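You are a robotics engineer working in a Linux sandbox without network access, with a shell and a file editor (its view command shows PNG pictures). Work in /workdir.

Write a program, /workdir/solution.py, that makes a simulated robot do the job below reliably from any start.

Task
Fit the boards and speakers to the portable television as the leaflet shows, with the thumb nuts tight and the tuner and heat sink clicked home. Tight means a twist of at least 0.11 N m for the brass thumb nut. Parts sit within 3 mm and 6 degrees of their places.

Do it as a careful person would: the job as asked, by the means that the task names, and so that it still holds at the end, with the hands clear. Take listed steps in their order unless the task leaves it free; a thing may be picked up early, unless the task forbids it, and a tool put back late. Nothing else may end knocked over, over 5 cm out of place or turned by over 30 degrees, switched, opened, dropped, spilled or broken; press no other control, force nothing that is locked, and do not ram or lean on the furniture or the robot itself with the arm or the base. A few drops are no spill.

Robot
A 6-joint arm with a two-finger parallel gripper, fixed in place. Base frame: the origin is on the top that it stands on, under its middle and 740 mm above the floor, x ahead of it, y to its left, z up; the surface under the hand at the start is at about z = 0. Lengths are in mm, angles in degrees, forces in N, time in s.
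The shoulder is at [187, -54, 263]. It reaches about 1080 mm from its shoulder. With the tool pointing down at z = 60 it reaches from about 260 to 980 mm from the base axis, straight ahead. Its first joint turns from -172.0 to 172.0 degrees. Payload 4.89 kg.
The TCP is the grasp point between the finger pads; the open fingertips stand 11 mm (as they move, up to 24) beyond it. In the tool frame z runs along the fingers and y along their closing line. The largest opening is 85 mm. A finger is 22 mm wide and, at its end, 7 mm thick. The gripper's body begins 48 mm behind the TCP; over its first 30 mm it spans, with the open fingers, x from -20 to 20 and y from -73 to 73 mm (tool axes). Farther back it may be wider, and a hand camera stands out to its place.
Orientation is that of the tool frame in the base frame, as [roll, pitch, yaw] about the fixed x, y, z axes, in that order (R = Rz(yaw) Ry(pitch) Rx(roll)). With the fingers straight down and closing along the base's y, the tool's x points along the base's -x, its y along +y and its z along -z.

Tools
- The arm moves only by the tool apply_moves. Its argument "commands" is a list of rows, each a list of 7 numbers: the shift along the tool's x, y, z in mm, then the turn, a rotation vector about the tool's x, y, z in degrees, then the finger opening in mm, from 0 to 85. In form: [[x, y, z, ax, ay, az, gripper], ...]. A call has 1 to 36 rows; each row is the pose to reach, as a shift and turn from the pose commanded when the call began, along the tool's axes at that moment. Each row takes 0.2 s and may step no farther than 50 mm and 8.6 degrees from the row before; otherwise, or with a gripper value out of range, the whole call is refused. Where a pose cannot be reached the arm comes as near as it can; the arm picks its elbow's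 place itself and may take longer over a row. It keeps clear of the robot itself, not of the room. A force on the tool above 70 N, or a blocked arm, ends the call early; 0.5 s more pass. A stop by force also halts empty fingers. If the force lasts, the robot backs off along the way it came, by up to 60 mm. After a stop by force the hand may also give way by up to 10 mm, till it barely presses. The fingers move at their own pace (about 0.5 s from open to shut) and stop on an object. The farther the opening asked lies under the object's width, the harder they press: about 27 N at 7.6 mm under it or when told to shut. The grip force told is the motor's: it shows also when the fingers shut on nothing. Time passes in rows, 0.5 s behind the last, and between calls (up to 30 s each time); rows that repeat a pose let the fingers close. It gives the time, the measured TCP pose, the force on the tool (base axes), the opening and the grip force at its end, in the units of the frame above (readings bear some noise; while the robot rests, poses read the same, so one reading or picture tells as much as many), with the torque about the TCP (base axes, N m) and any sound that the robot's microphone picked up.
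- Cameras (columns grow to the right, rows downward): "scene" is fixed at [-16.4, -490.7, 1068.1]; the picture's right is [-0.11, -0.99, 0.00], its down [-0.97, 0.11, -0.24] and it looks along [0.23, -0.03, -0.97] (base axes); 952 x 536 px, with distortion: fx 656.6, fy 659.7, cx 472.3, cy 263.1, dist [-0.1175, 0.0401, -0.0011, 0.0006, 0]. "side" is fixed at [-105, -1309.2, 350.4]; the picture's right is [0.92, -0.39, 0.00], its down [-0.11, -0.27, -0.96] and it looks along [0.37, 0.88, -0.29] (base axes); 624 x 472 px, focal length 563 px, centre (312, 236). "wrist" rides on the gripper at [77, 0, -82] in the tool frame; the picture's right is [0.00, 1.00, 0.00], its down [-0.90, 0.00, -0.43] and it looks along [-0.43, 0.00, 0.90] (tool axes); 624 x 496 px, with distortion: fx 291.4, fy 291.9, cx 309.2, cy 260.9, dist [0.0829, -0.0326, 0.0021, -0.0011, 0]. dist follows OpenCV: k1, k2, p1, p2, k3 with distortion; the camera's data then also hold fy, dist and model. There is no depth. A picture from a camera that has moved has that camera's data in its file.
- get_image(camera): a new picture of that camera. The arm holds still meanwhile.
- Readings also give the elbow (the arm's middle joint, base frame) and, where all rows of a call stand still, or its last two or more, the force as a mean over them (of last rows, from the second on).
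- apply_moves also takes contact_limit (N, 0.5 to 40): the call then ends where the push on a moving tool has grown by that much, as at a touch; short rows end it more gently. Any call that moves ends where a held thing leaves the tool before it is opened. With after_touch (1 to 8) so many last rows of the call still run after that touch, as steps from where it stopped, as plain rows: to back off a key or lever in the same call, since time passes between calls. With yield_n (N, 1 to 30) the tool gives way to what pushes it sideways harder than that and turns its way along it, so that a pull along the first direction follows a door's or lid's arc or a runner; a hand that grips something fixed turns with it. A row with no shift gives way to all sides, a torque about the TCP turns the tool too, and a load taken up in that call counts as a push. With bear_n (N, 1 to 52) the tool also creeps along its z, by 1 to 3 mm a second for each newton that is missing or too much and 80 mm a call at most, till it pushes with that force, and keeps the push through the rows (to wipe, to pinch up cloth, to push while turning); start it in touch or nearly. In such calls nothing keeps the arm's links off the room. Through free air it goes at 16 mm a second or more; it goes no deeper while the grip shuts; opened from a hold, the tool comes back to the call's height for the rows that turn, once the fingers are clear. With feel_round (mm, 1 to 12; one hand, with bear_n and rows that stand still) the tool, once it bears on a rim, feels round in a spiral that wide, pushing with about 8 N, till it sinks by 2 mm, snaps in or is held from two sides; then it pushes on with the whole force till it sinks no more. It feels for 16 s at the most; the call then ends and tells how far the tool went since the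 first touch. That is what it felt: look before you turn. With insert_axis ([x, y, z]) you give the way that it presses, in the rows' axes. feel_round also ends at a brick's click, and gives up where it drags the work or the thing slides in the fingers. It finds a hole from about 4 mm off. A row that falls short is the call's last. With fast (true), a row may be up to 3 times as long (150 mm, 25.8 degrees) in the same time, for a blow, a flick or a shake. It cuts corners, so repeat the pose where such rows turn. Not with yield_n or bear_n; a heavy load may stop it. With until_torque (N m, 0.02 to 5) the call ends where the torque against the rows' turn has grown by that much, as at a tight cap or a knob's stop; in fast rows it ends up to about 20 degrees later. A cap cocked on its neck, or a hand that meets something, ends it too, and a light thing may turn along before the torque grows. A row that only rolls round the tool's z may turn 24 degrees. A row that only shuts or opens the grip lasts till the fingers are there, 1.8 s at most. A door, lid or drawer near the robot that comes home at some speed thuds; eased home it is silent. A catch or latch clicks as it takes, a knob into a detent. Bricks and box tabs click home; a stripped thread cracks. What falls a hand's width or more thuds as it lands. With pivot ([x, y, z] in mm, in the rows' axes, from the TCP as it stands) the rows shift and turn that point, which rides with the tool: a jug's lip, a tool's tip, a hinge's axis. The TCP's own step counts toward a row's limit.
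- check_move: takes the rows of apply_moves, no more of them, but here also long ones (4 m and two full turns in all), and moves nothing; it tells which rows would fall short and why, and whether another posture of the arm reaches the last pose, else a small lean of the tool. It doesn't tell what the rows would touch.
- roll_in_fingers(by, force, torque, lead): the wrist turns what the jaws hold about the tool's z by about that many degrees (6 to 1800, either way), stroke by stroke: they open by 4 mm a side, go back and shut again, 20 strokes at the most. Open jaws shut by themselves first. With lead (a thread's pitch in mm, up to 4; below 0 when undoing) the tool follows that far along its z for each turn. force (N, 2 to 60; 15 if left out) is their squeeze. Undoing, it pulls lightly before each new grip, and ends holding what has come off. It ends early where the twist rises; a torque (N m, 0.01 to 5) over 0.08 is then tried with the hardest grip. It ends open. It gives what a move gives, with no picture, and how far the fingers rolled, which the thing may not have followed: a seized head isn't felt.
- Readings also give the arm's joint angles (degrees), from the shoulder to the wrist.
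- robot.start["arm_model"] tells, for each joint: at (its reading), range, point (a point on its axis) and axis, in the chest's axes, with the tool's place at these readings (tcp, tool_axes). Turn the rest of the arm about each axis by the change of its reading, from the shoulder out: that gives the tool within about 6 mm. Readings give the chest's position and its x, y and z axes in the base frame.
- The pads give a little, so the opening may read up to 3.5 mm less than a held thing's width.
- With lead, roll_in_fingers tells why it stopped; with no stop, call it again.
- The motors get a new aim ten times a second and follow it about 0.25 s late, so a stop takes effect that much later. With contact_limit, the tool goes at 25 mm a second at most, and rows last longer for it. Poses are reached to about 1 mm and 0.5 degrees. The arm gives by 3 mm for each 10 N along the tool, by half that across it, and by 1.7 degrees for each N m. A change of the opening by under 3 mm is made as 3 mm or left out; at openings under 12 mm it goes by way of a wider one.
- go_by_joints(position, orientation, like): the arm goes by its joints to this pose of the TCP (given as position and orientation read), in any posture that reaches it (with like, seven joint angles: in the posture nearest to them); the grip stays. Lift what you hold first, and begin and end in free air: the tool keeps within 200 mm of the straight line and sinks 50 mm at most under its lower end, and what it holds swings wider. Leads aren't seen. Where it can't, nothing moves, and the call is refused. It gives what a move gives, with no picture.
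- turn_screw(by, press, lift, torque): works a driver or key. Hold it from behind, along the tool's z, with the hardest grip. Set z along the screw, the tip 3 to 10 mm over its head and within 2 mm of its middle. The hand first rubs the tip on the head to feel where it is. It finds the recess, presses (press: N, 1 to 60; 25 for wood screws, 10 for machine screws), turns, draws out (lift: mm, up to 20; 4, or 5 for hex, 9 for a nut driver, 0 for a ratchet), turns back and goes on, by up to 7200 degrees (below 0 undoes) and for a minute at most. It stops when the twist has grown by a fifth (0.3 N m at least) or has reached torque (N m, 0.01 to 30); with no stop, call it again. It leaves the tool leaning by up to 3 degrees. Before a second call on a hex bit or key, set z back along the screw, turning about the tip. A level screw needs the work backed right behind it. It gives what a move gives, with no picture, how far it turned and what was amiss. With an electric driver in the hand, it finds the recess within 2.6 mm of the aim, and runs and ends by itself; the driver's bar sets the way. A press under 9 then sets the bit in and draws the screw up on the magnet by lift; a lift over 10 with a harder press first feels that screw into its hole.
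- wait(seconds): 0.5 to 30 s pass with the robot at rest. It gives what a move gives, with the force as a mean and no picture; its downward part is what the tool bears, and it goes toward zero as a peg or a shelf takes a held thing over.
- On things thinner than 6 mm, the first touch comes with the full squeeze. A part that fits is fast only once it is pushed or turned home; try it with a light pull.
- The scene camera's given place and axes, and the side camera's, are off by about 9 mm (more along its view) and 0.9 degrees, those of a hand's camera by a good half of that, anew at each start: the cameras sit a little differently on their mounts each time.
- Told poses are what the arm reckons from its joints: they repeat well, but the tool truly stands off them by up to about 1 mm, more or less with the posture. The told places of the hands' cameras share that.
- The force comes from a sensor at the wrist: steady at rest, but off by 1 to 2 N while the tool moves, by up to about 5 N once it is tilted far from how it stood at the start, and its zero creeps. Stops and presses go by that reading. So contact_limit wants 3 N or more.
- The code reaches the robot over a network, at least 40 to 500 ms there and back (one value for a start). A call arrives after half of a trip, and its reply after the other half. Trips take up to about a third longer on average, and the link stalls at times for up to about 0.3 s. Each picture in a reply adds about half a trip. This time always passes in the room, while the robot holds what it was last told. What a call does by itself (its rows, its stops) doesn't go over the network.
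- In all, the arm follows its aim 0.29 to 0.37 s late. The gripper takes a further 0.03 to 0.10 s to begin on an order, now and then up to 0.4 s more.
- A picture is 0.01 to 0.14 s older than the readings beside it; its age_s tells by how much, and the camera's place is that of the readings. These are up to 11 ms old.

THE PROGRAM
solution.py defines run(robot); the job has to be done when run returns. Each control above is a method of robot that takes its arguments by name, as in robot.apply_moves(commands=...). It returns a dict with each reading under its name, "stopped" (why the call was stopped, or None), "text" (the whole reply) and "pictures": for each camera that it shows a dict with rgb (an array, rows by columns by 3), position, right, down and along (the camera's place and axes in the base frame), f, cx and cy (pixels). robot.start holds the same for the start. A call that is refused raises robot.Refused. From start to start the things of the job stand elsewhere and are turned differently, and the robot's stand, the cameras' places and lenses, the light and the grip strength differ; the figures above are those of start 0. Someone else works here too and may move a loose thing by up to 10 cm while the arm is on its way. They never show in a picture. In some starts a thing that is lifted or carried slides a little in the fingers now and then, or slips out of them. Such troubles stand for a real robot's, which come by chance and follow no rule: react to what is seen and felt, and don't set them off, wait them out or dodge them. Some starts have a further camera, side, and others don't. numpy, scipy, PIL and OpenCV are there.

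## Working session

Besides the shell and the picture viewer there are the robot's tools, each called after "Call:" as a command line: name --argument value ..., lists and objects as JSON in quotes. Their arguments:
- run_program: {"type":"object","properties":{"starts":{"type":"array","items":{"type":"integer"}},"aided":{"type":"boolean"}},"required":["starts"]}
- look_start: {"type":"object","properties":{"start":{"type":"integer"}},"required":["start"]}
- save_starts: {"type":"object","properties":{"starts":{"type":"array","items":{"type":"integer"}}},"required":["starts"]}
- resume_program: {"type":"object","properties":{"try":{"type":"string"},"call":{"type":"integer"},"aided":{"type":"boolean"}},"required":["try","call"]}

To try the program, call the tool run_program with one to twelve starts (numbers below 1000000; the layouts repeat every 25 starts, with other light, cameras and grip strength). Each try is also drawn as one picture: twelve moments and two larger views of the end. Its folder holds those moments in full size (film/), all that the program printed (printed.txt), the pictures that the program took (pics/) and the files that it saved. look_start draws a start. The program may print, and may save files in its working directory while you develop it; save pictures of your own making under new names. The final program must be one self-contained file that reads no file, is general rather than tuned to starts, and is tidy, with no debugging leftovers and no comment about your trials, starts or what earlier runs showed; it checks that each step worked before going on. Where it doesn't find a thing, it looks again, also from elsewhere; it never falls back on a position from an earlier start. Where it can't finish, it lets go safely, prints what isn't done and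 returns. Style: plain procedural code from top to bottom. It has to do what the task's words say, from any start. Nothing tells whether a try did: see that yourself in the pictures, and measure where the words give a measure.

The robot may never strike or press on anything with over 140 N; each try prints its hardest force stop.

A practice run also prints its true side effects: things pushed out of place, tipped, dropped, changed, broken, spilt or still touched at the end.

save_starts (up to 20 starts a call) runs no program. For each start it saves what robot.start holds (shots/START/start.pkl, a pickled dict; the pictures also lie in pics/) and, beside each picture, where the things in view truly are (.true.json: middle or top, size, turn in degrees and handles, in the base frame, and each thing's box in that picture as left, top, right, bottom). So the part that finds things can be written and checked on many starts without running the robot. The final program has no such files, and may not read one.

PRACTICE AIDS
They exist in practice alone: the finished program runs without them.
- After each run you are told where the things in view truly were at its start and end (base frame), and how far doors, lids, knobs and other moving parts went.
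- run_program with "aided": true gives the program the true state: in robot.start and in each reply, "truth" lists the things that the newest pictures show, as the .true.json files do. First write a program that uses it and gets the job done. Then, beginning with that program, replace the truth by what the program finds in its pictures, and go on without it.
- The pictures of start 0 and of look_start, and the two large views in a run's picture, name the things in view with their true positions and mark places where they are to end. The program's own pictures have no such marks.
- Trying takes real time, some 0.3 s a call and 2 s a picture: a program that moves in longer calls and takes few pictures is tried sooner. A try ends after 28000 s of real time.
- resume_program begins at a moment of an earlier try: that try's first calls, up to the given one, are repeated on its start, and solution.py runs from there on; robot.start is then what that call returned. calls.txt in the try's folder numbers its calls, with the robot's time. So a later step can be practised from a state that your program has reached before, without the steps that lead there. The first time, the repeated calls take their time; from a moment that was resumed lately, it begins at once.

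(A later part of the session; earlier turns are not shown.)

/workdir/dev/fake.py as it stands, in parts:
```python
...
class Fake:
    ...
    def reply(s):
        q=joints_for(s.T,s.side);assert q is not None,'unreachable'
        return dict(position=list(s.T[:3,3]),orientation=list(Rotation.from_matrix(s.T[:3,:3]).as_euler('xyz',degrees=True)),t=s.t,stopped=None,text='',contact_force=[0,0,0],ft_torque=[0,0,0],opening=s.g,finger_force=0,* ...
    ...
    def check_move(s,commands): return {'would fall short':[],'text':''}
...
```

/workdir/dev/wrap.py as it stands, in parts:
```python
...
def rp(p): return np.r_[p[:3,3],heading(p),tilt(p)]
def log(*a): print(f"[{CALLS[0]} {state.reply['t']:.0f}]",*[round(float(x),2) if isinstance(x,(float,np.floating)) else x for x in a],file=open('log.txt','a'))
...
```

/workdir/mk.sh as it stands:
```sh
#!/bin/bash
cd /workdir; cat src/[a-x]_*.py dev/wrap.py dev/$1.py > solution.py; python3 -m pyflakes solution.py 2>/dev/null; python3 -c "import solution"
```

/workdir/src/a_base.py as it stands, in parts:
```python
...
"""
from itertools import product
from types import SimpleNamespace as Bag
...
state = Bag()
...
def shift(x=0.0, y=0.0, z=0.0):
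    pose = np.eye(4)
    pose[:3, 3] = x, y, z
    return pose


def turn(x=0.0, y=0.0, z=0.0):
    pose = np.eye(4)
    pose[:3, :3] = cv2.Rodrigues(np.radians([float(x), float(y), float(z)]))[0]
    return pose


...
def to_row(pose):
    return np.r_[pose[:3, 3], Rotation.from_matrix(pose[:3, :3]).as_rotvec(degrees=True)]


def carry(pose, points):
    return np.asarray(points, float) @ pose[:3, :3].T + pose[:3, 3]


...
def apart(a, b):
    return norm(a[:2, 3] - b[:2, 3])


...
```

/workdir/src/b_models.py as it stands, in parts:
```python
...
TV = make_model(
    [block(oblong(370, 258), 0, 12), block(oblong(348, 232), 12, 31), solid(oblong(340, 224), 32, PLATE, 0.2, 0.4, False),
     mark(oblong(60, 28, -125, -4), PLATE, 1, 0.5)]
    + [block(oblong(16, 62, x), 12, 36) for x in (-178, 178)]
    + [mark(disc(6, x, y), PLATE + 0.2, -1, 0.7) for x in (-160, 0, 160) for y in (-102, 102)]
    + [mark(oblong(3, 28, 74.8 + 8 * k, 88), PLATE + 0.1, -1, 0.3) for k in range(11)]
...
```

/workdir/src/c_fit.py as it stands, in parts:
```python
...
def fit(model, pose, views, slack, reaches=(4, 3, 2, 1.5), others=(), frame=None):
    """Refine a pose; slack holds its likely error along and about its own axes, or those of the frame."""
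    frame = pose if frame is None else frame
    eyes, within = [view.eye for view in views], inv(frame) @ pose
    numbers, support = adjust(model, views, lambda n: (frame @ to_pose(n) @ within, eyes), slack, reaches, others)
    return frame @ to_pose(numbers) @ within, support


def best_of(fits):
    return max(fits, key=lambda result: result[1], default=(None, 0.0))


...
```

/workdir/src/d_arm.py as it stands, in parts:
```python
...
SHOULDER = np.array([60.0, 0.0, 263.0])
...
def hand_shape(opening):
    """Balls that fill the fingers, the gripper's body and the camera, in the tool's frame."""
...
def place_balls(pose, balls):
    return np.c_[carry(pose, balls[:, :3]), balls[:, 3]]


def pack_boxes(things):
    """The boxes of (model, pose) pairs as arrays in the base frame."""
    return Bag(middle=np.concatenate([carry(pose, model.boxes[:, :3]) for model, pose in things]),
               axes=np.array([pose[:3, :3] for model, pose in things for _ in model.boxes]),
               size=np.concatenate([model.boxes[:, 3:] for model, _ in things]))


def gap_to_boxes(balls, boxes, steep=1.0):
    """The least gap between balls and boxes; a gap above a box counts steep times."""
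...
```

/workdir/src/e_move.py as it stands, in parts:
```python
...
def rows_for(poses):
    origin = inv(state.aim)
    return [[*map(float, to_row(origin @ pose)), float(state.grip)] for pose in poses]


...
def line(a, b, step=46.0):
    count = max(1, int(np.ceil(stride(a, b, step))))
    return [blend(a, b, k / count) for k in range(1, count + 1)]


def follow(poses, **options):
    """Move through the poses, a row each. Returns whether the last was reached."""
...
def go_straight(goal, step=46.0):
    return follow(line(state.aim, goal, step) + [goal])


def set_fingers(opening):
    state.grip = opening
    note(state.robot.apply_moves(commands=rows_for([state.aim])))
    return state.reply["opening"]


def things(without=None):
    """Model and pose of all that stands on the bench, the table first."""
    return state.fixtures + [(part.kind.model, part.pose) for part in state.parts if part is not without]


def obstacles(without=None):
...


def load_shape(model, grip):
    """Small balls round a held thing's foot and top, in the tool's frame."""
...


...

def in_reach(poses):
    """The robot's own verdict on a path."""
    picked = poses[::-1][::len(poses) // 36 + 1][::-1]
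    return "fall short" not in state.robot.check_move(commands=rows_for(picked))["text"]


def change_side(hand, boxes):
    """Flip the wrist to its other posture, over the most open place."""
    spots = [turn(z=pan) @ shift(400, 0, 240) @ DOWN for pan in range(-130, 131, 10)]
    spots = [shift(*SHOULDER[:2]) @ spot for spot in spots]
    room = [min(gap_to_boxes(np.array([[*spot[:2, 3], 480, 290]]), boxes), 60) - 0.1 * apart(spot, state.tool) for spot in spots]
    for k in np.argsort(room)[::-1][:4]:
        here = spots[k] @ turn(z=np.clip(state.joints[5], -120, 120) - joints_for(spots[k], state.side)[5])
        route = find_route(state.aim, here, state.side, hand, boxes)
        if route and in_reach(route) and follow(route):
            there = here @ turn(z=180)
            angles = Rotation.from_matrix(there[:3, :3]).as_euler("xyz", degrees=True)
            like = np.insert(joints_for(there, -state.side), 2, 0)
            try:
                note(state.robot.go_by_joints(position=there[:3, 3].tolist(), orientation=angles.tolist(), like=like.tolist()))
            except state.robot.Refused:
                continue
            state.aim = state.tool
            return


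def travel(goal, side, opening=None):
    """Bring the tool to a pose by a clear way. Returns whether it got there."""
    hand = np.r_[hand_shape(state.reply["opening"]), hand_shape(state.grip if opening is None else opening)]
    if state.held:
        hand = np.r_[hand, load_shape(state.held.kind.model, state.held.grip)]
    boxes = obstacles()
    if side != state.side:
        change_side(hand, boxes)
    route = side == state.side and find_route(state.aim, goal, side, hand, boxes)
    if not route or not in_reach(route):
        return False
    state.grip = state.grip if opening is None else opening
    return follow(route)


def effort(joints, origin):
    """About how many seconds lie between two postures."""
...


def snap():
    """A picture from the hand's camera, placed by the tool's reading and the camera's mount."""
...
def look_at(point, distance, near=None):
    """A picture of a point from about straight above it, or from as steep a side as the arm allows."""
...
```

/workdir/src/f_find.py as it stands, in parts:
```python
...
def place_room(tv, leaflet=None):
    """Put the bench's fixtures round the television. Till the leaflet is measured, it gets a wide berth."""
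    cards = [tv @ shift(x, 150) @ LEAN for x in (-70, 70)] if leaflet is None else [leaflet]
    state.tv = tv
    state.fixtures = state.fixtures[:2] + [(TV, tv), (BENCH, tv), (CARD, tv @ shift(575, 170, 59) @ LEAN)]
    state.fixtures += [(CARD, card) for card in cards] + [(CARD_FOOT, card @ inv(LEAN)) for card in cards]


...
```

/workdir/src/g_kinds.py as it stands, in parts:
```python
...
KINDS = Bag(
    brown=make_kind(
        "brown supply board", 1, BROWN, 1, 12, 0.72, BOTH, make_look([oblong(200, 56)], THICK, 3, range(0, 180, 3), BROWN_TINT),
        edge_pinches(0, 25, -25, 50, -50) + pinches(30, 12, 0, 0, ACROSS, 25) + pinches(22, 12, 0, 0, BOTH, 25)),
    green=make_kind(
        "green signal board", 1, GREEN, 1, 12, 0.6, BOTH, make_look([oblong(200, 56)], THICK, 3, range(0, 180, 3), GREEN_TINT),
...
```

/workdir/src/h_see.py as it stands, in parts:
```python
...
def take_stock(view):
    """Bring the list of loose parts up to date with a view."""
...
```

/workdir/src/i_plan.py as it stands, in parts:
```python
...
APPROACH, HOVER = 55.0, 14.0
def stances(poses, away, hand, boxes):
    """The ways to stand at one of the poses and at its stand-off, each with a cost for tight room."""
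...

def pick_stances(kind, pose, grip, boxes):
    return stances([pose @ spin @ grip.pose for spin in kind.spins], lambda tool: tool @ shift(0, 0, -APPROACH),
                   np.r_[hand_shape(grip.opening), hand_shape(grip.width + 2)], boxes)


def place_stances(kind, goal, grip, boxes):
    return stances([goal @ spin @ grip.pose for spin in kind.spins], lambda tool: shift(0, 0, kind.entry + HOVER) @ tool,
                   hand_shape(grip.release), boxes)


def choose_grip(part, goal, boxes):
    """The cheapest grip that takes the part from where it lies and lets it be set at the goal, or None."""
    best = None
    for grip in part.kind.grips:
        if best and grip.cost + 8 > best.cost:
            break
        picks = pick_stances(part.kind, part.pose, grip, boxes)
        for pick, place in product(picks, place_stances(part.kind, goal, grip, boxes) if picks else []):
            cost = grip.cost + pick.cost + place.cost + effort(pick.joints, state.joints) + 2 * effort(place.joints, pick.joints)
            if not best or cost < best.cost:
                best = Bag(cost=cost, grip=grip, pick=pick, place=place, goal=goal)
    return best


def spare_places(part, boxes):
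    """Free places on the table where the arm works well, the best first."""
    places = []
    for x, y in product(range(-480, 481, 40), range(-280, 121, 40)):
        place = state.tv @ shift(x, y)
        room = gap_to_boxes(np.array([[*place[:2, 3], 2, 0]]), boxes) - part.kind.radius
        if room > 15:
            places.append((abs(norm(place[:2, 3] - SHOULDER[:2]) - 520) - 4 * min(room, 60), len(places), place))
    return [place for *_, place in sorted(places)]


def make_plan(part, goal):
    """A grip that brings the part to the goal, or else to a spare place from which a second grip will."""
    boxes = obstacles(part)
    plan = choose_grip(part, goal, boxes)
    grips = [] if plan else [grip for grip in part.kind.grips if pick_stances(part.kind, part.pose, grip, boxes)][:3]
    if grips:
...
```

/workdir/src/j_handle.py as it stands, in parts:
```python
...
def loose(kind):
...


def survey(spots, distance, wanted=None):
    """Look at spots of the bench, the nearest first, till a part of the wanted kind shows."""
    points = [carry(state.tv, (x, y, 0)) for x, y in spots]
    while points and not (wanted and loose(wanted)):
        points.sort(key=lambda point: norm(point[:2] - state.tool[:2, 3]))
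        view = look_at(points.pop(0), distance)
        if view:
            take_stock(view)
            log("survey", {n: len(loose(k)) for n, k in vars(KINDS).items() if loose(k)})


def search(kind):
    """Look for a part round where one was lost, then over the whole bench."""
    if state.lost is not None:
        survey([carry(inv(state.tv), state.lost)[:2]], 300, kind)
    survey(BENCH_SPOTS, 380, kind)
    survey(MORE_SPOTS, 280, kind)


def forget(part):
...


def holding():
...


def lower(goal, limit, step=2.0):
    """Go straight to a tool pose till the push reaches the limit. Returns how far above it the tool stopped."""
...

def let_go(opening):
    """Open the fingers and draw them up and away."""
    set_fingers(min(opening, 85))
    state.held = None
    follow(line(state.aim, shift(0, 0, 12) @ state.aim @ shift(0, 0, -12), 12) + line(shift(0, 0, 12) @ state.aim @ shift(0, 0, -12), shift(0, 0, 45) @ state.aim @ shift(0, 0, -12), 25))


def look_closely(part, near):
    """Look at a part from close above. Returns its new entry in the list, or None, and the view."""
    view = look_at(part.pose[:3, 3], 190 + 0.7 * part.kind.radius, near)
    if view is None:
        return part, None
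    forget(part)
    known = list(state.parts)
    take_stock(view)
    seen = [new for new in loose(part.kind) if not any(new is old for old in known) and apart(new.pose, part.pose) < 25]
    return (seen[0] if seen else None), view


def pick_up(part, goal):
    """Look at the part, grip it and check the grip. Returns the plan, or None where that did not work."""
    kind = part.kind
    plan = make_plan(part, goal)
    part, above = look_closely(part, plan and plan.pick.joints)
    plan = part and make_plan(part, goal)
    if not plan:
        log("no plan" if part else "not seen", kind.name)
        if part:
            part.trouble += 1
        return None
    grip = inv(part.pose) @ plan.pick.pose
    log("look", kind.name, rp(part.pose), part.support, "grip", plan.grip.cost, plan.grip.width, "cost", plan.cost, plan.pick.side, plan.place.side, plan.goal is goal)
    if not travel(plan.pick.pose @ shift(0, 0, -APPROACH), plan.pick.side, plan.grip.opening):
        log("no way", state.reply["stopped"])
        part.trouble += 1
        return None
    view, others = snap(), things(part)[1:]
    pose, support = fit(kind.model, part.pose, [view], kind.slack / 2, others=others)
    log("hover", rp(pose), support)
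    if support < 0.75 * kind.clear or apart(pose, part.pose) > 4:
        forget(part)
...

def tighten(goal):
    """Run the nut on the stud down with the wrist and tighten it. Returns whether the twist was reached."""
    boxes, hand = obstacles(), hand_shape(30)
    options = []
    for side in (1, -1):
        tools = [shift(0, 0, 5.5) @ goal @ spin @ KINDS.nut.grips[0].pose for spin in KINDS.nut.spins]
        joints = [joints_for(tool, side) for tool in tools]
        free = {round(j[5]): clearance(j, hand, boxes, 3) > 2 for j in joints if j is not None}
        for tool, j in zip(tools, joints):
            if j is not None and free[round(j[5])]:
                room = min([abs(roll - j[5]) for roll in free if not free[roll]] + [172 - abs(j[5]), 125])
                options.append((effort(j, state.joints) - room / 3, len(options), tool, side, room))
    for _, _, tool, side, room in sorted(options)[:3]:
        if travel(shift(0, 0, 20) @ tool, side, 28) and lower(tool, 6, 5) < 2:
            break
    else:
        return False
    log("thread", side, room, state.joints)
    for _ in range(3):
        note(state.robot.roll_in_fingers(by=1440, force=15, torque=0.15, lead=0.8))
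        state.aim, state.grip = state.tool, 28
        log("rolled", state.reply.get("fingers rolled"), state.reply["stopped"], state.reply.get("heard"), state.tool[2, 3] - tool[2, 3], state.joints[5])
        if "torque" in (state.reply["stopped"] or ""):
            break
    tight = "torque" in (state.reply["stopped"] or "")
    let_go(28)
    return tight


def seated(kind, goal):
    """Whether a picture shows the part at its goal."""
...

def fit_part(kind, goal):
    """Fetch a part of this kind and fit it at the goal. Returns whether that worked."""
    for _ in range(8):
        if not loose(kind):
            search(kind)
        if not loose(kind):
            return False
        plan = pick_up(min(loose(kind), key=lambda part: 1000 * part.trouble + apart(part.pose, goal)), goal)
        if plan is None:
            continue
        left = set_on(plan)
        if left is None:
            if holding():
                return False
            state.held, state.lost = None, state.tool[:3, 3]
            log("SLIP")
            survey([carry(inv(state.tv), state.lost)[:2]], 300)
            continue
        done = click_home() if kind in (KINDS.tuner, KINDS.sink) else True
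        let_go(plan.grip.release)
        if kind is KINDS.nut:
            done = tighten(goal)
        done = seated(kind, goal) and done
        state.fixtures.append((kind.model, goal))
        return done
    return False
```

```bash
cd /workdir && python3 - <<'E'
import re
p='src/e_move.py';s=open(p).read()
old=s[s.index('def in_reach(poses):'):s.index('def change_side')]
new='''def in_reach(poses):
    """The robot's own verdict on a path."""
    rows = np.array(rows_for(poses[::-1][::len(poses) // 36 + 1][::-1]))
    for before, row in zip(rows, rows[1:]):
        if norm(row[3:6] - before[3:6]) > 180:
            row[3:6] *= 1 - 360 / norm(row[3:6])
    text = state.robot.check_move(commands=rows.tolist())["text"]
    if "fall short" in text: log("SHORT", text[:400], rows[-1])
    return "fall short" not in text


'''
s=s.replace(old,new);open(p,'w').write(s)

p='src/i_plan.py';s=open(p).read()
s=s[:s.index('def pick_stances')]+'''def pick_stances(kind, pose, grip, boxes):
    return stances([pose @ spin @ grip.pose for spin in kind.spins], lambda tool: tool @ shift(0, 0, -APPROACH),
                   np.r_[hand_shape(grip.opening), hand_shape(grip.width + 2)], boxes)


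def place_stances(kind, goal, grip, boxes):
    return stances([goal @ spin @ grip.pose for spin in kind.spins], lambda tool: shift(0, 0, kind.entry + HOVER) @ tool,
                   hand_shape(grip.release), boxes)


def choose_grip(kind, pose, goal, boxes):
    """The cheapest grip that takes a part from a pose and lets it be set at the goal (if there is one), or None."""
    best = None
    for grip in kind.grips:
        if best and grip.cost + 8 > best.cost:
            break
        picks = pick_stances(kind, pose, grip, boxes)
        places = picks if goal is None or not picks else place_stances(kind, goal, grip, boxes)
        for pick, place in product(picks, places):
            cost = grip.cost + pick.cost + place.cost + effort(pick.joints, state.joints) + 2 * effort(place.joints, pick.joints)
            if not best or cost < best.cost:
                best = Bag(cost=cost, grip=grip, pick=pick)
    return best


def make_plan(part, goal):
    """A grip that brings the part to the goal, or else any grip, with which it can be put in a better place."""
    boxes = obstacles(part)
    return choose_grip(part.kind, part.pose, goal, boxes) or choose_grip(part.kind, part.pose, None, boxes)


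def spare_places(kind):
    """Free places on the table where the arm works well, the best first."""
    boxes, places = pack_boxes(things()[1:]), []
    for x, y, yaw in product(range(-480, 481, 40), range(-280, 121, 40), range(0, 360 // len(kind.spins), 45)):
        place = state.bench @ shift(x, y) @ turn(z=yaw)
        room = gap_to_boxes(place_balls(place, load_shape(kind.model, np.eye(4))), boxes, 0.3)
        if room > 10:
            places.append((abs(norm(place[:2, 3] - SHOULDER[:2]) - 520) - 4 * min(room, 50), len(places), place))
    return [place for *_, place in sorted(places)]


'''
open(p,'w').write(s)

p='src/f_find.py';s=open(p).read()
s=s.replace("    state.tv = tv\n","    state.tv = state.bench = tv\n");open(p,'w').write(s)

p='src/j_handle.py';s=open(p).read()
s=s[:s.index('def let_go')]+'''def let_go(opening):
    """Open the fingers and draw them up and away."""
    set_fingers(min(opening, 85))
    state.held = None
    clear = shift(0, 0, 12) @ state.aim @ shift(0, 0, -12)
    follow(line(state.aim, clear, 12) + line(clear, shift(0, 0, 33) @ clear, 25))


def look_closely(part, near):
    """Look at a part from close above. Returns its new entry in the list, or None, and the view."""
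    view = look_at(part.pose[:3, 3], 190 + 0.7 * part.kind.radius, near)
    if view is None:
        return part, None
    forget(part)
    known = list(state.parts)
    take_stock(view)
    seen = [new for new in loose(part.kind) if not any(new is old for old in known) and apart(new.pose, part.pose) < 25]
    return (seen[0] if seen else None), view


def pick_up(part, goal):
    """Look at the part, grip it and check the grip. Returns whether it is held."""
    kind = part.kind
    plan = make_plan(part, goal)
    part, above = look_closely(part, plan and plan.pick.joints)
    plan = part and make_plan(part, goal)
    if not plan or not travel(plan.pick.pose @ shift(0, 0, -APPROACH), plan.pick.side, plan.grip.opening):
        log("NO WAY" if plan else "NO PLAN" if part else "NOT SEEN", kind.name)
        if part:
            part.trouble += 1
        return False
    log("look", kind.name, rp(part.pose), part.support, "grip", plan.grip.cost, plan.grip.width, "cost", plan.cost, plan.pick.side)
    view, others = snap(), things(part)[1:]
    pose, support = fit(kind.model, part.pose @ kind.spins[plan.pick.number], [view], kind.slack / 2, others=others)
    log("hover", rp(pose), support)
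    forget(part)
    if support < 0.75 * kind.clear or apart(pose, part.pose) > 4:
        log("MOVED")
        return False
    pose = fit(kind.model, pose, [view, above] if above else [view], kind.slack / 2 + [0, 0, 1, 0, 0, 0], (2, 1.5), others)[0]
    tool = pose @ plan.grip.pose
    if go_straight(tool @ shift(0, 0, -30), 25) and lower(tool, 6, 5) < 2.5:
        set_fingers(plan.grip.width - 9)
        seen, support = fit(kind.model, pose, [snap()], kind.slack * [0.4, 0.4, 0.1, 0.1, 0.2, 0.4], others=others)
        log("grip", state.reply["opening"], state.reply["finger_force"], state.reply["contact_force"], to_row(inv(pose) @ seen), support)
        state.held = Bag(kind=kind, pose=inv(seen) @ state.tool, width=plan.grip.width, release=plan.grip.release, support=support)
        if holding() and support > 0.5 * kind.clear:
            return True
    log("MISSED")
    let_go(plan.grip.opening)
    return False


# ---------------------------------------------------------------- setting parts in place

def measure_hold(view):
    """Find how the held part sits in the fingers now."""
    held, model = state.held, state.held.kind.model
    pose, frame = state.tool @ inv(held.pose), state.tool @ shift(0, 0, 18)
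    spin = 0.5 * (len(held.kind.spins) < 3)
    same = fit(model, pose, [view], [0.5, 0.4, 0.5, 0.5, 1, spin], frame=frame)
    starts = [frame @ shift(x, 0, z) @ turn(y=angle) @ inv(frame) @ pose for x, z, angle in product((-4, 0, 4), (0, 4), (-8, 0, 8))]
    slid = best_of(fit(model, start, [view], [3, 0.4, 3, 0.5, 6, spin], frame=frame) for start in starts)
    log("hand", to_row(inv(frame) @ same[0] @ inv(pose) @ frame), same[1], "| wide", to_row(inv(frame) @ slid[0] @ inv(pose) @ frame), slid[1], state.reply["opening"])
    if slid[1] > same[1] + 0.12: log("SLID")
    held.pose = inv((slid if slid[1] > same[1] + 0.12 else same)[0]) @ state.tool


def aim_at(goal, view):
    """The goal as this view of the television has it."""
    others = state.fixtures[3:] + [(state.held.kind.model, state.tool @ inv(state.held.pose))]
    tv, support = fit(TV, state.tv, [view], [1, 1, 1, 0.1, 0.1, 0.15], (3, 2, 1.5), others, goal)
    log("tv", to_row(inv(goal) @ tv @ inv(state.tv) @ goal), support)
    return tv @ inv(state.tv) @ goal if support > 0.4 else goal


def carry_over(goal):
    """Bring the held part over a goal. Returns the goal turned as the part will come down on it, or None."""
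    kind = state.held.kind
    options = place_stances(kind, goal, state.held, obstacles())
    for stance in sorted(options, key=lambda stance: stance.cost + effort(stance.joints, state.joints))[:3]:
        if holding() and travel(shift(0, 0, kind.entry + HOVER) @ stance.pose, stance.side):
            return goal @ kind.spins[stance.number]
    log("CARRY FAILED", len(options), state.reply["stopped"], state.reply["opening"], rp(state.tool))
    return None


def set_on(goal):
    """Carry the held part over its goal and slide it on till it bears. Returns whether it got that far."""
    held, kind = state.held, state.held.kind
    goal = carry_over(goal)
    for attempt in range(4 * (goal is not None)):
        view = snap()
        if not holding():
            break
        measure_hold(view)
        tool = aim_at(goal, view) @ held.pose
        go_straight(shift(0, 0, kind.entry + 3) @ tool, 6)
        left = lower(shift(0, 0, -1.5) @ tool, 5) - 1.5
        if not holding():
            break
        if left < {"brass thumb nut": 8.3, "tuner": 3.4, "heat sink": 3.4}.get(kind.name, 3):
            return True
        log("BLOCKED", left)
        go_straight(shift(0, 0, kind.entry + 5) @ tool, 6)
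    return False


def put_aside(goal):
    """Set the held part down on the table, if possible where a new grip will bring it to the goal, and let go."""
    held, kind, boxes = state.held, state.held.kind, obstacles()
    places = (place for place in spare_places(kind) if place_stances(kind, place, held, boxes))
    places = [place for _, place in zip(range(12), places)]
    good = (place for place in places if choose_grip(kind, place, goal, boxes))
    for place in chain(islice(good, 2), places[:2]):
        place = carry_over(place)
        if not holding():
            return
        if place is not None:
            measure_hold(snap())
            lower(shift(0, 0, -4) @ place @ held.pose, 5)
            break
    else:
        lower(shift(0, 0, -state.tool[2, 3]) @ state.aim, 5)
    log("PUT ASIDE", rp(state.tool @ inv(held.pose)))
    let_go(held.release)


def click_home():
    """Push the held part down till it snaps in. Returns whether it did."""
    lower(shift(0, 0, -12) @ state.aim, 24, 0.6)
    snapped = "snap" in state.reply["text"] or "click" in state.reply["text"]
    go_straight(shift(0, 0, 0.3 * max(state.reply["contact_force"][2], 0)) @ state.aim)
    return snapped


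'''+s[s.index('def tighten'):s.index('def fit_part')]+'''def fit_part(kind, goal):
    """Fetch a part of this kind and fit it at the goal. Returns whether that worked."""
    for _ in range(10):
        if not loose(kind):
            search(kind)
        if not loose(kind):
            return False
        if not pick_up(min(loose(kind), key=lambda part: 1000 * part.trouble + apart(part.pose, goal)), goal):
            continue
        if not set_on(goal):
            if holding():
                put_aside(goal)
            else:
                log("SLIP", rp(state.tool))
            state.held, state.lost = None, state.tool[:3, 3]
            survey([carry(inv(state.bench), state.lost)[:2]], 300)
            continue
        done = click_home() if kind in (KINDS.tuner, KINDS.sink) else True
        let_go(state.held.release)
        if kind is KINDS.nut:
            done = tighten(goal)
        if not (seated(kind, goal) and done): log("NOT SEATED", done)
        state.fixtures.append((kind.model, goal))
        return True
    return False


'''
s=s.replace("carry(state.tv, (x, y, 0)) for x, y in spots","carry(state.bench, (x, y, 0)) for x, y in spots").replace("carry(inv(state.tv), state.lost)","carry(inv(state.bench), state.lost)")
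open(p,'w').write(s)
p='src/e_move.py';s=open(p).read()
s=s.replace("state.held.grip)","state.held.pose)");open(p,'w').write(s)
p='src/a_base.py';s=open(p).read()
s=s.replace("import product","import chain, islice, product");open(p,'w').write(s)
E
./mk.sh m5
```

```text
(no output)
```

Call:
run_program --starts '[225,226,227,228,229,230,231,232]' --aided true

```text
start 225: the program ran to its end; ended at 347 s after 192 calls; force stops 0; side effects: none; picture: runs/018_start225/film.png
truly, at the start (base frame, mm): white spacer middle [198.0, -813.0, 6.0], turned -177.0 degrees; blue bush middle [41.0, -798.0, 5.0], turned 176.0 degrees; white spacer middle [145.0, -792.0, 6.0], turned -52.0 degrees; blue bush middle [64.0, -655.0, 5.0], turned -121.0 degrees; white spacer middle [173.0, -682.0, 6.0], turned -92.0 degrees; blue bush middle [73.0, -570.0, 5.0], turned 80.0 degrees; white spacer middle [104.0, -631.0, 6.0], turned -170.0 degrees; blue bush middle [108.0, -876.0, 5.0], turned -144.0 degrees; slim speaker middle [411.0, -191.0, 12.0], turned 164.0 degrees; slim speaker middle [316.0, -737.0, 12.0], turned 166.0 degrees; brown supply board middle [232.0, -180.0, 28.0], turned 0.0 degrees; green signal board middle [232.0, -90.0, 23.0], turned 0.0 degrees; brass thumb nut middle [324.0, -799.0, 7.0], turned -24.0 degrees; brass thumb nut middle [280.0, -801.0, 7.0], turned -101.0 degrees; brass thumb nut middle [239.0, -671.0, 7.0], turned -133.0 degrees; brass thumb nut middle [383.0, -846.0, 7.0], turned -92.0 degrees
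truly, at the end (base frame, mm): white spacer middle [265.0, -402.0, 40.0], turned -132.0 degrees; blue bush middle [41.0, -798.0, 5.0], turned 176.0 degrees; white spacer middle [330.0, -574.0, 40.0], turned 68.0 degrees; blue bush middle [64.0, -655.0, 5.0], turned -121.0 degrees; white spacer middle [337.0, -478.0, 40.0], turned -49.0 degrees; blue bush middle [73.0, -570.0, 5.0], turned 80.0 degrees; white spacer middle [337.0, -302.0, 40.0], turned -172.0 degrees; blue bush middle [108.0, -876.0, 5.0], turned -144.0 degrees; slim speaker middle [411.0, -191.0, 12.0], turned 164.0 degrees; slim speaker middle [316.0, -737.0, 12.0], turned 166.0 degrees; brown supply board middle [232.0, -180.0, 28.0], turned 0.0 degrees; green signal board middle [232.0, -90.0, 23.0], turned 0.0 degrees; brass thumb nut middle [324.0, -799.0, 7.0], turned -24.0 degrees; brass thumb nut middle [280.0, -801.0, 7.0], turned -101.0 degrees; brass thumb nut middle [239.0, -671.0, 7.0], turned -133.0 degrees; brass thumb nut middle [383.0, -846.0, 7.0], turned -92.0 degrees
FAILED 3 white spacer

start 226: the program ran to its end; ended at 2237 s after 963 calls; force stops 0; side effects: none; picture: runs/018_start226/film.png
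truly, at the start (base frame, mm): white spacer middle [439.0, -286.0, 6.0], turned 89.0 degrees; blue bush middle [627.0, -261.0, 5.0], turned -102.0 degrees; white spacer middle [763.0, -471.0, 6.0], turned 19.0 degrees; blue bush middle [442.0, -346.0, 5.0], turned -175.0 degrees; white spacer middle [660.0, -295.0, 6.0], turned 11.0 degrees; blue bush middle [636.0, -503.0, 5.0], turned -163.0 degrees; white spacer middle [486.0, -305.0, 6.0], turned -39.0 degrees; blue bush middle [574.0, -290.0, 5.0], turned -131.0 degrees; slim speaker middle [372.0, 327.0, 12.0], turned -61.0 degrees; slim speaker middle [792.0, -183.0, 12.0], turned -44.0 degrees; brown supply board middle [291.0, 107.0, 28.0], turned 45.0 degrees; green signal board middle [228.0, 171.0, 23.0], turned 45.0 degrees; brass thumb nut middle [848.0, -81.0, 7.0], turned 82.0 degrees; brass thumb nut middle [695.0, -241.0, 7.0], turned 95.0 degrees; brass thumb nut middle [636.0, -208.0, 7.0], turned -78.0 degrees; brass thumb nut middle [689.0, -172.0, 7.0], turned 131.0 degrees
truly, at the end (base frame, mm): white spacer middle [471.0, -26.0, 40.0], turned -142.0 degrees; blue bush middle [627.0, -261.0, 5.0], turned -102.0 degrees; white spacer middle [596.0, -151.0, 40.0], turned 79.0 degrees; blue bush middle [471.0, -309.0, 5.0], turned -143.0 degrees; white spacer middle [577.0, -29.0, 40.0], turned 12.0 degrees; blue bush middle [636.0, -503.0, 5.0], turned -163.0 degrees; white spacer middle [452.0, 95.0, 40.0], turned 40.0 degrees; blue bush middle [574.0, -290.0, 5.0], turned -131.0 degrees; slim speaker middle [372.0, 327.0, 12.0], turned -61.0 degrees; slim speaker middle [792.0, -183.0, 12.0], turned -44.0 degrees; brown supply board middle [514.0, 33.0, 58.0], turned -45.0 degrees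; green signal board middle [534.0, -89.0, 53.0], turned -45.0 degrees; brass thumb nut middle [596.0, -151.0, 54.0], turned 69.0 degrees; brass thumb nut middle [472.0, -26.0, 54.0], turned 118.0 degrees; brass thumb nut middle [576.0, -29.0, 54.0], turned -66.0 degrees; brass thumb nut middle [452.0, 95.0, 54.0], turned 160.0 degrees
FAILED 12 blue bush

start 227: the program ran to its end; ended at 1195 s after 502 calls; force stops 0; side effects: none; picture: runs/018_start227/film.png
truly, at the start (base frame, mm): white spacer middle [182.0, -643.0, 6.0], turned 125.0 degrees; blue bush middle [140.0, -574.0, 5.0], turned 167.0 degrees; white spacer middle [207.0, -608.0, 6.0], turned -66.0 degrees; blue bush middle [136.0, -803.0, 5.0], turned 129.0 degrees; white spacer middle [173.0, -712.0, 6.0], turned -39.0 degrees; blue bush middle [243.0, -624.0, 5.0], turned -122.0 degrees; white spacer middle [20.0, -584.0, 6.0], turned -26.0 degrees; blue bush middle [44.0, -490.0, 5.0], turned -89.0 degrees; slim speaker middle [453.0, -101.0, 12.0], turned -107.0 degrees; slim speaker middle [494.0, -681.0, 12.0], turned 174.0 degrees; brown supply board middle [282.0, -130.0, 28.0], turned 0.0 degrees; green signal board middle [334.0, 34.0, 18.0], turned 70.0 degrees; brass thumb nut middle [287.0, -706.0, 7.0], turned 22.0 degrees; brass thumb nut middle [298.0, -630.0, 7.0], turned 60.0 degrees; brass thumb nut middle [410.0, -740.0, 7.0], turned 51.0 degrees; brass thumb nut middle [389.0, -680.0, 7.0], turned 90.0 degrees
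truly, at the end (base frame, mm): white spacer middle [388.0, -428.0, 40.0], turned 122.0 degrees; blue bush middle [140.0, -574.0, 5.0], turned 167.0 degrees; white spacer middle [388.0, -252.0, 40.0], turned -7.0 degrees; blue bush middle [136.0, -803.0, 5.0], turned 129.0 degrees; white spacer middle [316.0, -528.0, 40.0], turned -38.0 degrees; blue bush middle [243.0, -624.0, 5.0], turned -122.0 degrees; white spacer middle [316.0, -352.0, 40.0], turned 93.0 degrees; blue bush middle [44.0, -490.0, 5.0], turned -89.0 degrees; slim speaker middle [453.0, -101.0, 12.0], turned -107.0 degrees; slim speaker middle [494.0, -681.0, 12.0], turned 175.0 degrees; brown supply board middle [387.0, -340.0, 58.0], turned -90.0 degrees; green signal board middle [315.0, -440.0, 53.0], turned -90.0 degrees; brass thumb nut middle [387.0, -252.0, 54.0], turned 49.0 degrees; brass thumb nut middle [338.0, -602.0, 9.0], turned 34.0 degrees; brass thumb nut middle [387.0, -428.0, 54.0], turned 88.0 degrees; brass thumb nut middle [450.0, -652.0, 9.0], turned -126.0 degrees
FAILED 8 brass thumb nut

start 228: the program ran to its end; ended at 797 s after 1589 calls; force stops 0; side effects: none; picture: runs/018_start228/film.png
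truly, at the start (base frame, mm): white spacer middle [141.0, -630.0, 6.0], turned -37.0 degrees; blue bush middle [2.0, -566.0, 5.0], turned 127.0 degrees; white spacer middle [94.0, -557.0, 6.0], turned 162.0 degrees; blue bush middle [152.0, -516.0, 5.0], turned 55.0 degrees; white spacer middle [140.0, -694.0, 6.0], turned -42.0 degrees; blue bush middle [167.0, -758.0, 5.0], turned 151.0 degrees; white spacer middle [187.0, -658.0, 6.0], turned -44.0 degrees; blue bush middle [270.0, -620.0, 5.0], turned -4.0 degrees; slim speaker middle [484.0, -108.0, 12.0], turned -25.0 degrees; slim speaker middle [418.0, -697.0, 12.0], turned -82.0 degrees; brown supply board middle [282.0, -130.0, 28.0], turned 0.0 degrees; green signal board middle [334.0, 33.0, 7.0], turned 179.0 degrees; brass thumb nut middle [317.0, -619.0, 7.0], turned 88.0 degrees; brass thumb nut middle [298.0, -806.0, 7.0], turned -125.0 degrees; brass thumb nut middle [436.0, -598.0, 7.0], turned 1.0 degrees; brass thumb nut middle [526.0, -683.0, 7.0], turned 155.0 degrees
truly, at the end (base frame, mm): white spacer middle [387.0, -428.0, 40.0], turned -22.0 degrees; blue bush middle [2.0, -566.0, 5.0], turned 127.0 degrees; white spacer middle [387.0, -252.0, 40.0], turned 161.0 degrees; blue bush middle [152.0, -516.0, 5.0], turned 55.0 degrees; white spacer middle [140.0, -694.0, 6.0], turned -42.0 degrees; blue bush middle [167.0, -758.0, 5.0], turned 151.0 degrees; white spacer middle [36.0, -518.0, 6.0], turned -58.0 degrees; blue bush middle [270.0, -620.0, 5.0], turned -4.0 degrees; slim speaker middle [484.0, -108.0, 12.0], turned -25.0 degrees; slim speaker middle [418.0, -697.0, 12.0], turned -82.0 degrees; brown supply board middle [282.0, -130.0, 28.0], turned 0.0 degrees; green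 signal board middle [334.0, 33.0, 7.0], turned 179.0 degrees; brass thumb nut middle [317.0, -619.0, 7.0], turned 88.0 degrees; brass thumb nut middle [298.0, -806.0, 7.0], turned -125.0 degrees; brass thumb nut middle [436.0, -598.0, 7.0], turned 1.0 degrees; brass thumb nut middle [526.0, -683.0, 7.0], turned 155.0 degrees
FAILED 2 white spacer

start 229: the program ran to its end; ended at 776 s after 341 calls; force stops 0; side effects: none; picture: runs/018_start229/film.png
truly, at the start (base frame, mm): white spacer middle [91.0, -418.0, 6.0], turned -118.0 degrees; blue bush middle [71.0, -454.0, 5.0], turned -103.0 degrees; white spacer middle [28.0, -401.0, 6.0], turned -133.0 degrees; blue bush middle [181.0, -530.0, 5.0], turned 159.0 degrees; white spacer middle [56.0, -540.0, 6.0], turned -57.0 degrees; blue bush middle [154.0, -653.0, 5.0], turned -10.0 degrees; white spacer middle [71.0, -635.0, 6.0], turned 166.0 degrees; blue bush middle [12.0, -490.0, 5.0], turned 19.0 degrees; slim speaker middle [390.0, 122.0, 12.0], turned 14.0 degrees; slim speaker middle [408.0, -572.0, 12.0], turned -47.0 degrees; brown supply board middle [232.0, -30.0, 28.0], turned 0.0 degrees; green signal board middle [238.0, 144.0, 16.0], turned -120.0 degrees; brass thumb nut middle [246.0, -689.0, 7.0], turned -34.0 degrees; brass thumb nut middle [411.0, -357.0, 7.0], turned -76.0 degrees; brass thumb nut middle [312.0, -594.0, 7.0], turned -4.0 degrees; brass thumb nut middle [364.0, -663.0, 7.0], turned -122.0 degrees
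truly, at the end (base frame, mm): white spacer middle [337.0, -152.0, 40.0], turned -29.0 degrees; blue bush middle [71.0, -454.0, 5.0], turned -103.0 degrees; white spacer middle [337.0, -328.0, 40.0], turned -130.0 degrees; blue bush middle [181.0, -530.0, 5.0], turned 159.0 degrees; white spacer middle [265.0, -252.0, 40.0], turned -33.0 degrees; blue bush middle [154.0, -653.0, 5.0], turned -10.0 degrees; white spacer middle [265.0, -428.0, 40.0], turned 154.0 degrees; blue bush middle [12.0, -490.0, 5.0], turned 19.0 degrees; slim speaker middle [390.0, 122.0, 12.0], turned 14.0 degrees; slim speaker middle [408.0, -572.0, 12.0], turned -47.0 degrees; brown supply board middle [338.0, -240.0, 58.0], turned -90.0 degrees; green signal board middle [265.0, -340.0, 53.0], turned -90.0 degrees; brass thumb nut middle [246.0, -689.0, 7.0], turned -34.0 degrees; brass thumb nut middle [295.0, -162.0, 43.0], turned -85.0 degrees; brass thumb nut middle [337.0, -328.0, 54.0], turned 15.0 degrees; brass thumb nut middle [364.0, -663.0, 7.0], turned -122.0 degrees
FAILED 8 brass thumb nut

start 230: the program ran to its end; ended at 1014 s after 439 calls; force stops 0; side effects: none; picture: runs/018_start230/film.png
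truly, at the start (base frame, mm): white spacer middle [220.0, -546.0, 6.0], turned -103.0 degrees; blue bush middle [73.0, -500.0, 5.0], turned -24.0 degrees; white spacer middle [145.0, -686.0, 6.0], turned -79.0 degrees; blue bush middle [183.0, -742.0, 5.0], turned 50.0 degrees; white spacer middle [202.0, -636.0, 6.0], turned -39.0 degrees; blue bush middle [107.0, -723.0, 5.0], turned -93.0 degrees; white spacer middle [169.0, -578.0, 6.0], turned 166.0 degrees; blue bush middle [154.0, -613.0, 5.0], turned 147.0 degrees; slim speaker middle [402.0, 144.0, 12.0], turned 123.0 degrees; slim speaker middle [303.0, -589.0, 12.0], turned -88.0 degrees; brown supply board middle [232.0, -30.0, 28.0], turned 0.0 degrees; green signal board middle [284.0, 120.0, 20.0], turned 73.0 degrees; brass thumb nut middle [254.0, -633.0, 7.0], turned 85.0 degrees; brass thumb nut middle [254.0, -512.0, 7.0], turned 174.0 degrees; brass thumb nut middle [350.0, -585.0, 7.0], turned 13.0 degrees; brass thumb nut middle [375.0, -700.0, 7.0], turned -143.0 degrees
truly, at the end (base frame, mm): white spacer middle [337.0, -151.0, 40.0], turned -43.0 degrees; blue bush middle [73.0, -500.0, 5.0], turned -24.0 degrees; white spacer middle [265.0, -428.0, 40.0], turned -81.0 degrees; blue bush middle [183.0, -742.0, 5.0], turned 50.0 degrees; white spacer middle [264.0, -252.0, 40.0], turned 22.0 degrees; blue bush middle [107.0, -723.0, 5.0], turned -93.0 degrees; white spacer middle [337.0, -328.0, 40.0], turned -148.0 degrees; blue bush middle [154.0, -613.0, 5.0], turned 147.0 degrees; slim speaker middle [402.0, 144.0, 12.0], turned 123.0 degrees; slim speaker middle [303.0, -589.0, 12.0], turned -88.0 degrees; brown supply board middle [336.0, -239.0, 58.0], turned -90.0 degrees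; green signal board middle [264.0, -341.0, 53.0], turned -90.0 degrees; brass thumb nut middle [254.0, -633.0, 7.0], turned 85.0 degrees; brass thumb nut middle [337.0, -152.0, 54.0], turned 177.0 degrees; brass thumb nut middle [325.0, -335.0, 57.0], turned 120.0 degrees; brass thumb nut middle [265.0, -252.0, 54.0], turned -117.0 degrees
FAILED 9 brass thumb nut

start 231: the program ran to its end; ended at 704 s after 1490 calls; force stops 0; side effects: none; picture: runs/018_start231/film.png
truly, at the start (base frame, mm): white spacer middle [259.0, -815.0, 6.0], turned 58.0 degrees; blue bush middle [139.0, -557.0, 5.0], turned 76.0 degrees; white spacer middle [98.0, -592.0, 6.0], turned -72.0 degrees; blue bush middle [104.0, -775.0, 5.0], turned -103.0 degrees; white spacer middle [247.0, -657.0, 6.0], turned 15.0 degrees; blue bush middle [97.0, -628.0, 5.0], turned -60.0 degrees; white spacer middle [236.0, -615.0, 6.0], turned 133.0 degrees; blue bush middle [265.0, -693.0, 5.0], turned 119.0 degrees; slim speaker middle [422.0, 56.0, 12.0], turned -139.0 degrees; slim speaker middle [399.0, -678.0, 12.0], turned -108.0 degrees; brown supply board middle [282.0, -130.0, 28.0], turned 0.0 degrees; green signal board middle [282.0, -40.0, 23.0], turned 0.0 degrees; brass thumb nut middle [404.0, -776.0, 7.0], turned -57.0 degrees; brass thumb nut middle [315.0, -842.0, 7.0], turned -151.0 degrees; brass thumb nut middle [479.0, -652.0, 7.0], turned -25.0 degrees; brass thumb nut middle [506.0, -696.0, 7.0], turned 44.0 degrees
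truly, at the end (base frame, mm): white spacer middle [259.0, -815.0, 6.0], turned 58.0 degrees; blue bush middle [139.0, -557.0, 5.0], turned 76.0 degrees; white spacer middle [98.0, -592.0, 6.0], turned -72.0 degrees; blue bush middle [104.0, -775.0, 5.0], turned -103.0 degrees; white spacer middle [247.0, -657.0, 6.0], turned 15.0 degrees; blue bush middle [97.0, -628.0, 5.0], turned -60.0 degrees; white spacer middle [41.0, -512.0, 6.0], turned 91.0 degrees; blue bush middle [265.0, -693.0, 5.0], turned 119.0 degrees; slim speaker middle [422.0, 56.0, 12.0], turned -139.0 degrees; slim speaker middle [399.0, -678.0, 12.0], turned -108.0 degrees; brown supply board middle [282.0, -130.0, 28.0], turned 0.0 degrees; green signal board middle [282.0, -40.0, 23.0], turned 0.0 degrees; brass thumb nut middle [404.0, -776.0, 7.0], turned -57.0 degrees; brass thumb nut middle [315.0, -842.0, 7.0], turned -151.0 degrees; brass thumb nut middle [479.0, -652.0, 7.0], turned -25.0 degrees; brass thumb nut middle [506.0, -696.0, 7.0], turned 44.0 degrees
FAILED 0 white spacer

start 232: the program ran to its end; ended at 1193 s after 358 calls; force stops 0; side effects: none; picture: runs/018_start232/film.png
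truly, at the start (base frame, mm): white spacer middle [102.0, -631.0, 6.0], turned 18.0 degrees; blue bush middle [77.0, -671.0, 5.0], turned -17.0 degrees; white spacer middle [64.0, -722.0, 6.0], turned -31.0 degrees; blue bush middle [246.0, -745.0, 5.0], turned 8.0 degrees; white spacer middle [180.0, -618.0, 6.0], turned 114.0 degrees; blue bush middle [62.0, -529.0, 5.0], turned 175.0 degrees; white spacer middle [146.0, -509.0, 6.0], turned -96.0 degrees; blue bush middle [222.0, -658.0, 5.0], turned 100.0 degrees; slim speaker middle [521.0, -36.0, 12.0], turned 51.0 degrees; slim speaker middle [419.0, -709.0, 12.0], turned -91.0 degrees; brown supply board middle [282.0, -130.0, 28.0], turned 0.0 degrees; green signal board middle [282.0, -40.0, 23.0], turned 0.0 degrees; brass thumb nut middle [432.0, -597.0, 7.0], turned 44.0 degrees; brass thumb nut middle [540.0, -622.0, 7.0], turned 20.0 degrees; brass thumb nut middle [305.0, -833.0, 7.0], turned -3.0 degrees; brass thumb nut middle [288.0, -694.0, 7.0], turned -150.0 degrees
truly, at the end (base frame, mm): white spacer middle [315.0, -352.0, 40.0], turned 63.0 degrees; blue bush middle [77.0, -671.0, 5.0], turned -17.0 degrees; white spacer middle [316.0, -528.0, 40.0], turned -14.0 degrees; blue bush middle [246.0, -745.0, 5.0], turned 8.0 degrees; white spacer middle [387.0, -428.0, 40.0], turned 131.0 degrees; blue bush middle [62.0, -529.0, 5.0], turned 175.0 degrees; white spacer middle [387.0, -252.0, 40.0], turned -16.0 degrees; blue bush middle [222.0, -658.0, 5.0], turned 100.0 degrees; slim speaker middle [521.0, -36.0, 12.0], turned 51.0 degrees; slim speaker middle [419.0, -709.0, 12.0], turned -91.0 degrees; brown supply board middle [387.0, -340.0, 58.0], turned -90.0 degrees; green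 signal board middle [315.0, -440.0, 53.0], turned -90.0 degrees; brass thumb nut middle [387.0, -252.0, 54.0], turned -10.0 degrees; brass thumb nut middle [387.0, -428.0, 54.0], turned 9.0 degrees; brass thumb nut middle [315.0, -528.0, 54.0], turned 24.0 degrees; brass thumb nut middle [315.0, -352.0, 54.0], turned 176.0 degrees
FAILED 11 heat sink
```

```bash
cd /workdir; for s in 225 226 227 228 229 230 231 232; do echo "== $s"; grep -E "[A-Z]{4}|  !" runs/018_start$s/log.txt | grep -v KEPT | grep -v "rose to the torque" | cut -c1-230 | awk '{k=$3 $4; c[k]++; if(c[k]<=3) print}' | head -12; done
```

```text
== 225
[47 82] SLID
[65 108] SLID
[67 111] BLOCKED 20.15
[71 116] BLOCKED 19.72
[75 121] BLOCKED 19.45
[79 126] BLOCKED 19.71
[84 140] PUT ASIDE [  26.4  -517.26   -3.49  164.5     0.17]
[90 146] SHORT would fall short: row 2, 3, 4 (row 2: the arm would meet the robot's body; short by 31.0 mm and 5.0 degrees; another posture of the arm reaches the last pose) [-14.83  12.14 104.51  -0.02   0.12 -15.9   19.67]
[120 190]   ! apply_moves stopped in row 13: the held thing left the tool; the commanded pose is now the measured one None [ 261. -458.  109.]
[120 194] CARRY FAILED 46 stopped in row 13: the held thing left the tool; the commanded pose is now the measured one 2.7 [ 261.4 -458.1  108.9  170.2  179.5]
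[120 194] SLIP [ 261.4 -458.1  108.9  170.2  179.5]
== 226
[40 81] MOVED
[53 100] SLID
[55 105] BLOCKED 19.33
[59 110] BLOCKED 17.51
[61 112] SLID
[63 116] BLOCKED 18.32
[67 122] BLOCKED 19.27
[71 130] SLID
[72 136] PUT ASIDE [ 443.12 -278.27   -3.63  -44.9     0.2 ]
[128 229] BLOCKED 20.3
[132 235] BLOCKED 18.91
[136 240] BLOCKED 19.54
== 227
[65 122] SLID
[67 126] BLOCKED 19.77
[71 132] BLOCKED 19.62
[75 137] BLOCKED 19.65
[79 143] BLOCKED 19.99
[83 151] SLID
[84 157] PUT ASIDE [ 117.54 -510.26   -3.13 -149.89    0.09]
[102 184] SLID
[104 189] BLOCKED 18.9
[108 194] BLOCKED 20.16
[112 200] BLOCKED 19.81
[116 205] BLOCKED 19.96
== 228
[65 121] SLID
[67 125] BLOCKED 19.67
[71 130] BLOCKED 19.53
[75 136] BLOCKED 19.56
[79 141] BLOCKED 19.5
[83 150] SLID
[84 156] PUT ASIDE [  36.22 -510.07   -3.04  165.1     0.14]
[102 185] SLID
[122 219] BLOCKED 19.14
[126 224] BLOCKED 18.9
[130 230] BLOCKED 18.74
[134 235] BLOCKED 18.79
== 229
[52 103] NOT SEATED True
[101 180] SLID
[103 183] BLOCKED 19.31
[107 188] BLOCKED 19.56
[111 194] BLOCKED 19.32
[115 199] BLOCKED 19.34
[119 207] SLID
[120 212] PUT ASIDE [  68.72 -531.25   -3.41 -179.68    0.24]
[138 239] SLID
[140 243] BLOCKED 19.14
[144 248] BLOCKED 19.06
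[148 253] BLOCKED 19.88
== 230
[65 118] SLID
[67 122] BLOCKED 19.05
[71 127] BLOCKED 19.03
[75 132] BLOCKED 19.18
[79 137] BLOCKED 19.14
[81 138] SHORT would fall short: row 12, 13, 14, 15 (row 12: the arm would meet the robot's body; short by 34.0 mm and 6.0 degrees; no clear posture reaches the last pose from here; it does with the tool turned by [14.0, -4.0, 0.0
[82 138] SHORT would fall short: row 14, 15, 16, 17 (row 14: the arm would meet the robot's body; short by 34.0 mm and 7.0 degrees; no clear posture reaches the last pose from here; it does with the tool turned by [-4.0, 15.0, 0.0
[83 138] SHORT would fall short: row 12, 13, 14, 15 (row 12: the arm would meet the robot's body; short by 34.0 mm and 4.0 degrees; no clear posture reaches the last pose from here; it does with the tool turned by [15.0, 0.0, 0.0]
[83 138] CARRY FAILED 44 None 12.5 [ 338.8  -324.5    93.9    59.6   179.49]
[86 146] SLID
[87 152] PUT ASIDE [ 145.63 -529.93   -4.09 -165.21    0.33]
[141 231] SLID
== 231
[47 95] SLID
[49 99] BLOCKED 19.65
[53 105] BLOCKED 19.77
[57 110] BLOCKED 19.73
[61 116] BLOCKED 19.83
[65 124] SLID
[66 130] PUT ASIDE [  38.36 -512.23   -3.31  165.52    0.32]
[69 134] SHORT would fall short: row 1, 2, 3, 4, 5, 6, 7 (row 1: the arm would meet the robot's body; short by 34.0 mm and 0.0 degrees; another posture of the arm reaches the last pose) [ -16.51   13.13 -145.23    0.49   -3.01  -2
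[70 134] SHORT would fall short: row 1, 2, 3, 4, 5, 6, 7, 8, 9, 10, 11 (row 1: the arm would meet the robot's body; short by 34.0 mm and 0.0 degrees; another posture of the arm reaches the last pose) [  -6.33  -24.84 -144.5    -1.
[71 134] SHORT would fall short: row 1, 2, 3, 4, 5, 6, 7, 8, 9, 10, 11 (row 1: the arm would meet the robot's body; short by 34.0 mm and 0.0 degrees; another posture of the arm reaches the last pose) [  -6.35   23.31 -144.75    1.
== 232
[64 112]   ! apply_moves stopped in row 7: the held thing left the tool; the commanded pose is now the measured one None [ 281. -549.  108.]
[64 115] CARRY FAILED 45 stopped in row 7: the held thing left the tool; the commanded pose is now the measured one 3.5 [ 280.6 -549.   107.6   57.8  179.9]
[64 115] SLIP [ 280.6 -549.   107.6   57.8  179.9]
[113 190] MISSED
[243 703]   ! apply_moves stopped in row 4: the held thing left the tool; the commanded pose is now the measured one None [ 292. -679.  112.]
[243 706] CARRY FAILED 46 stopped in row 4: the held thing left the tool; the commanded pose is now the measured one 10.7 [ 292.1  -678.6   112.1   103.3   179.59]
[243 706] SLIP [ 292.1  -678.6   112.1   103.3   179.59]
[301 1087] NOT SEEN tuner
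[323 1125]   ! apply_moves None snap [ 308. -410.   75.]
```

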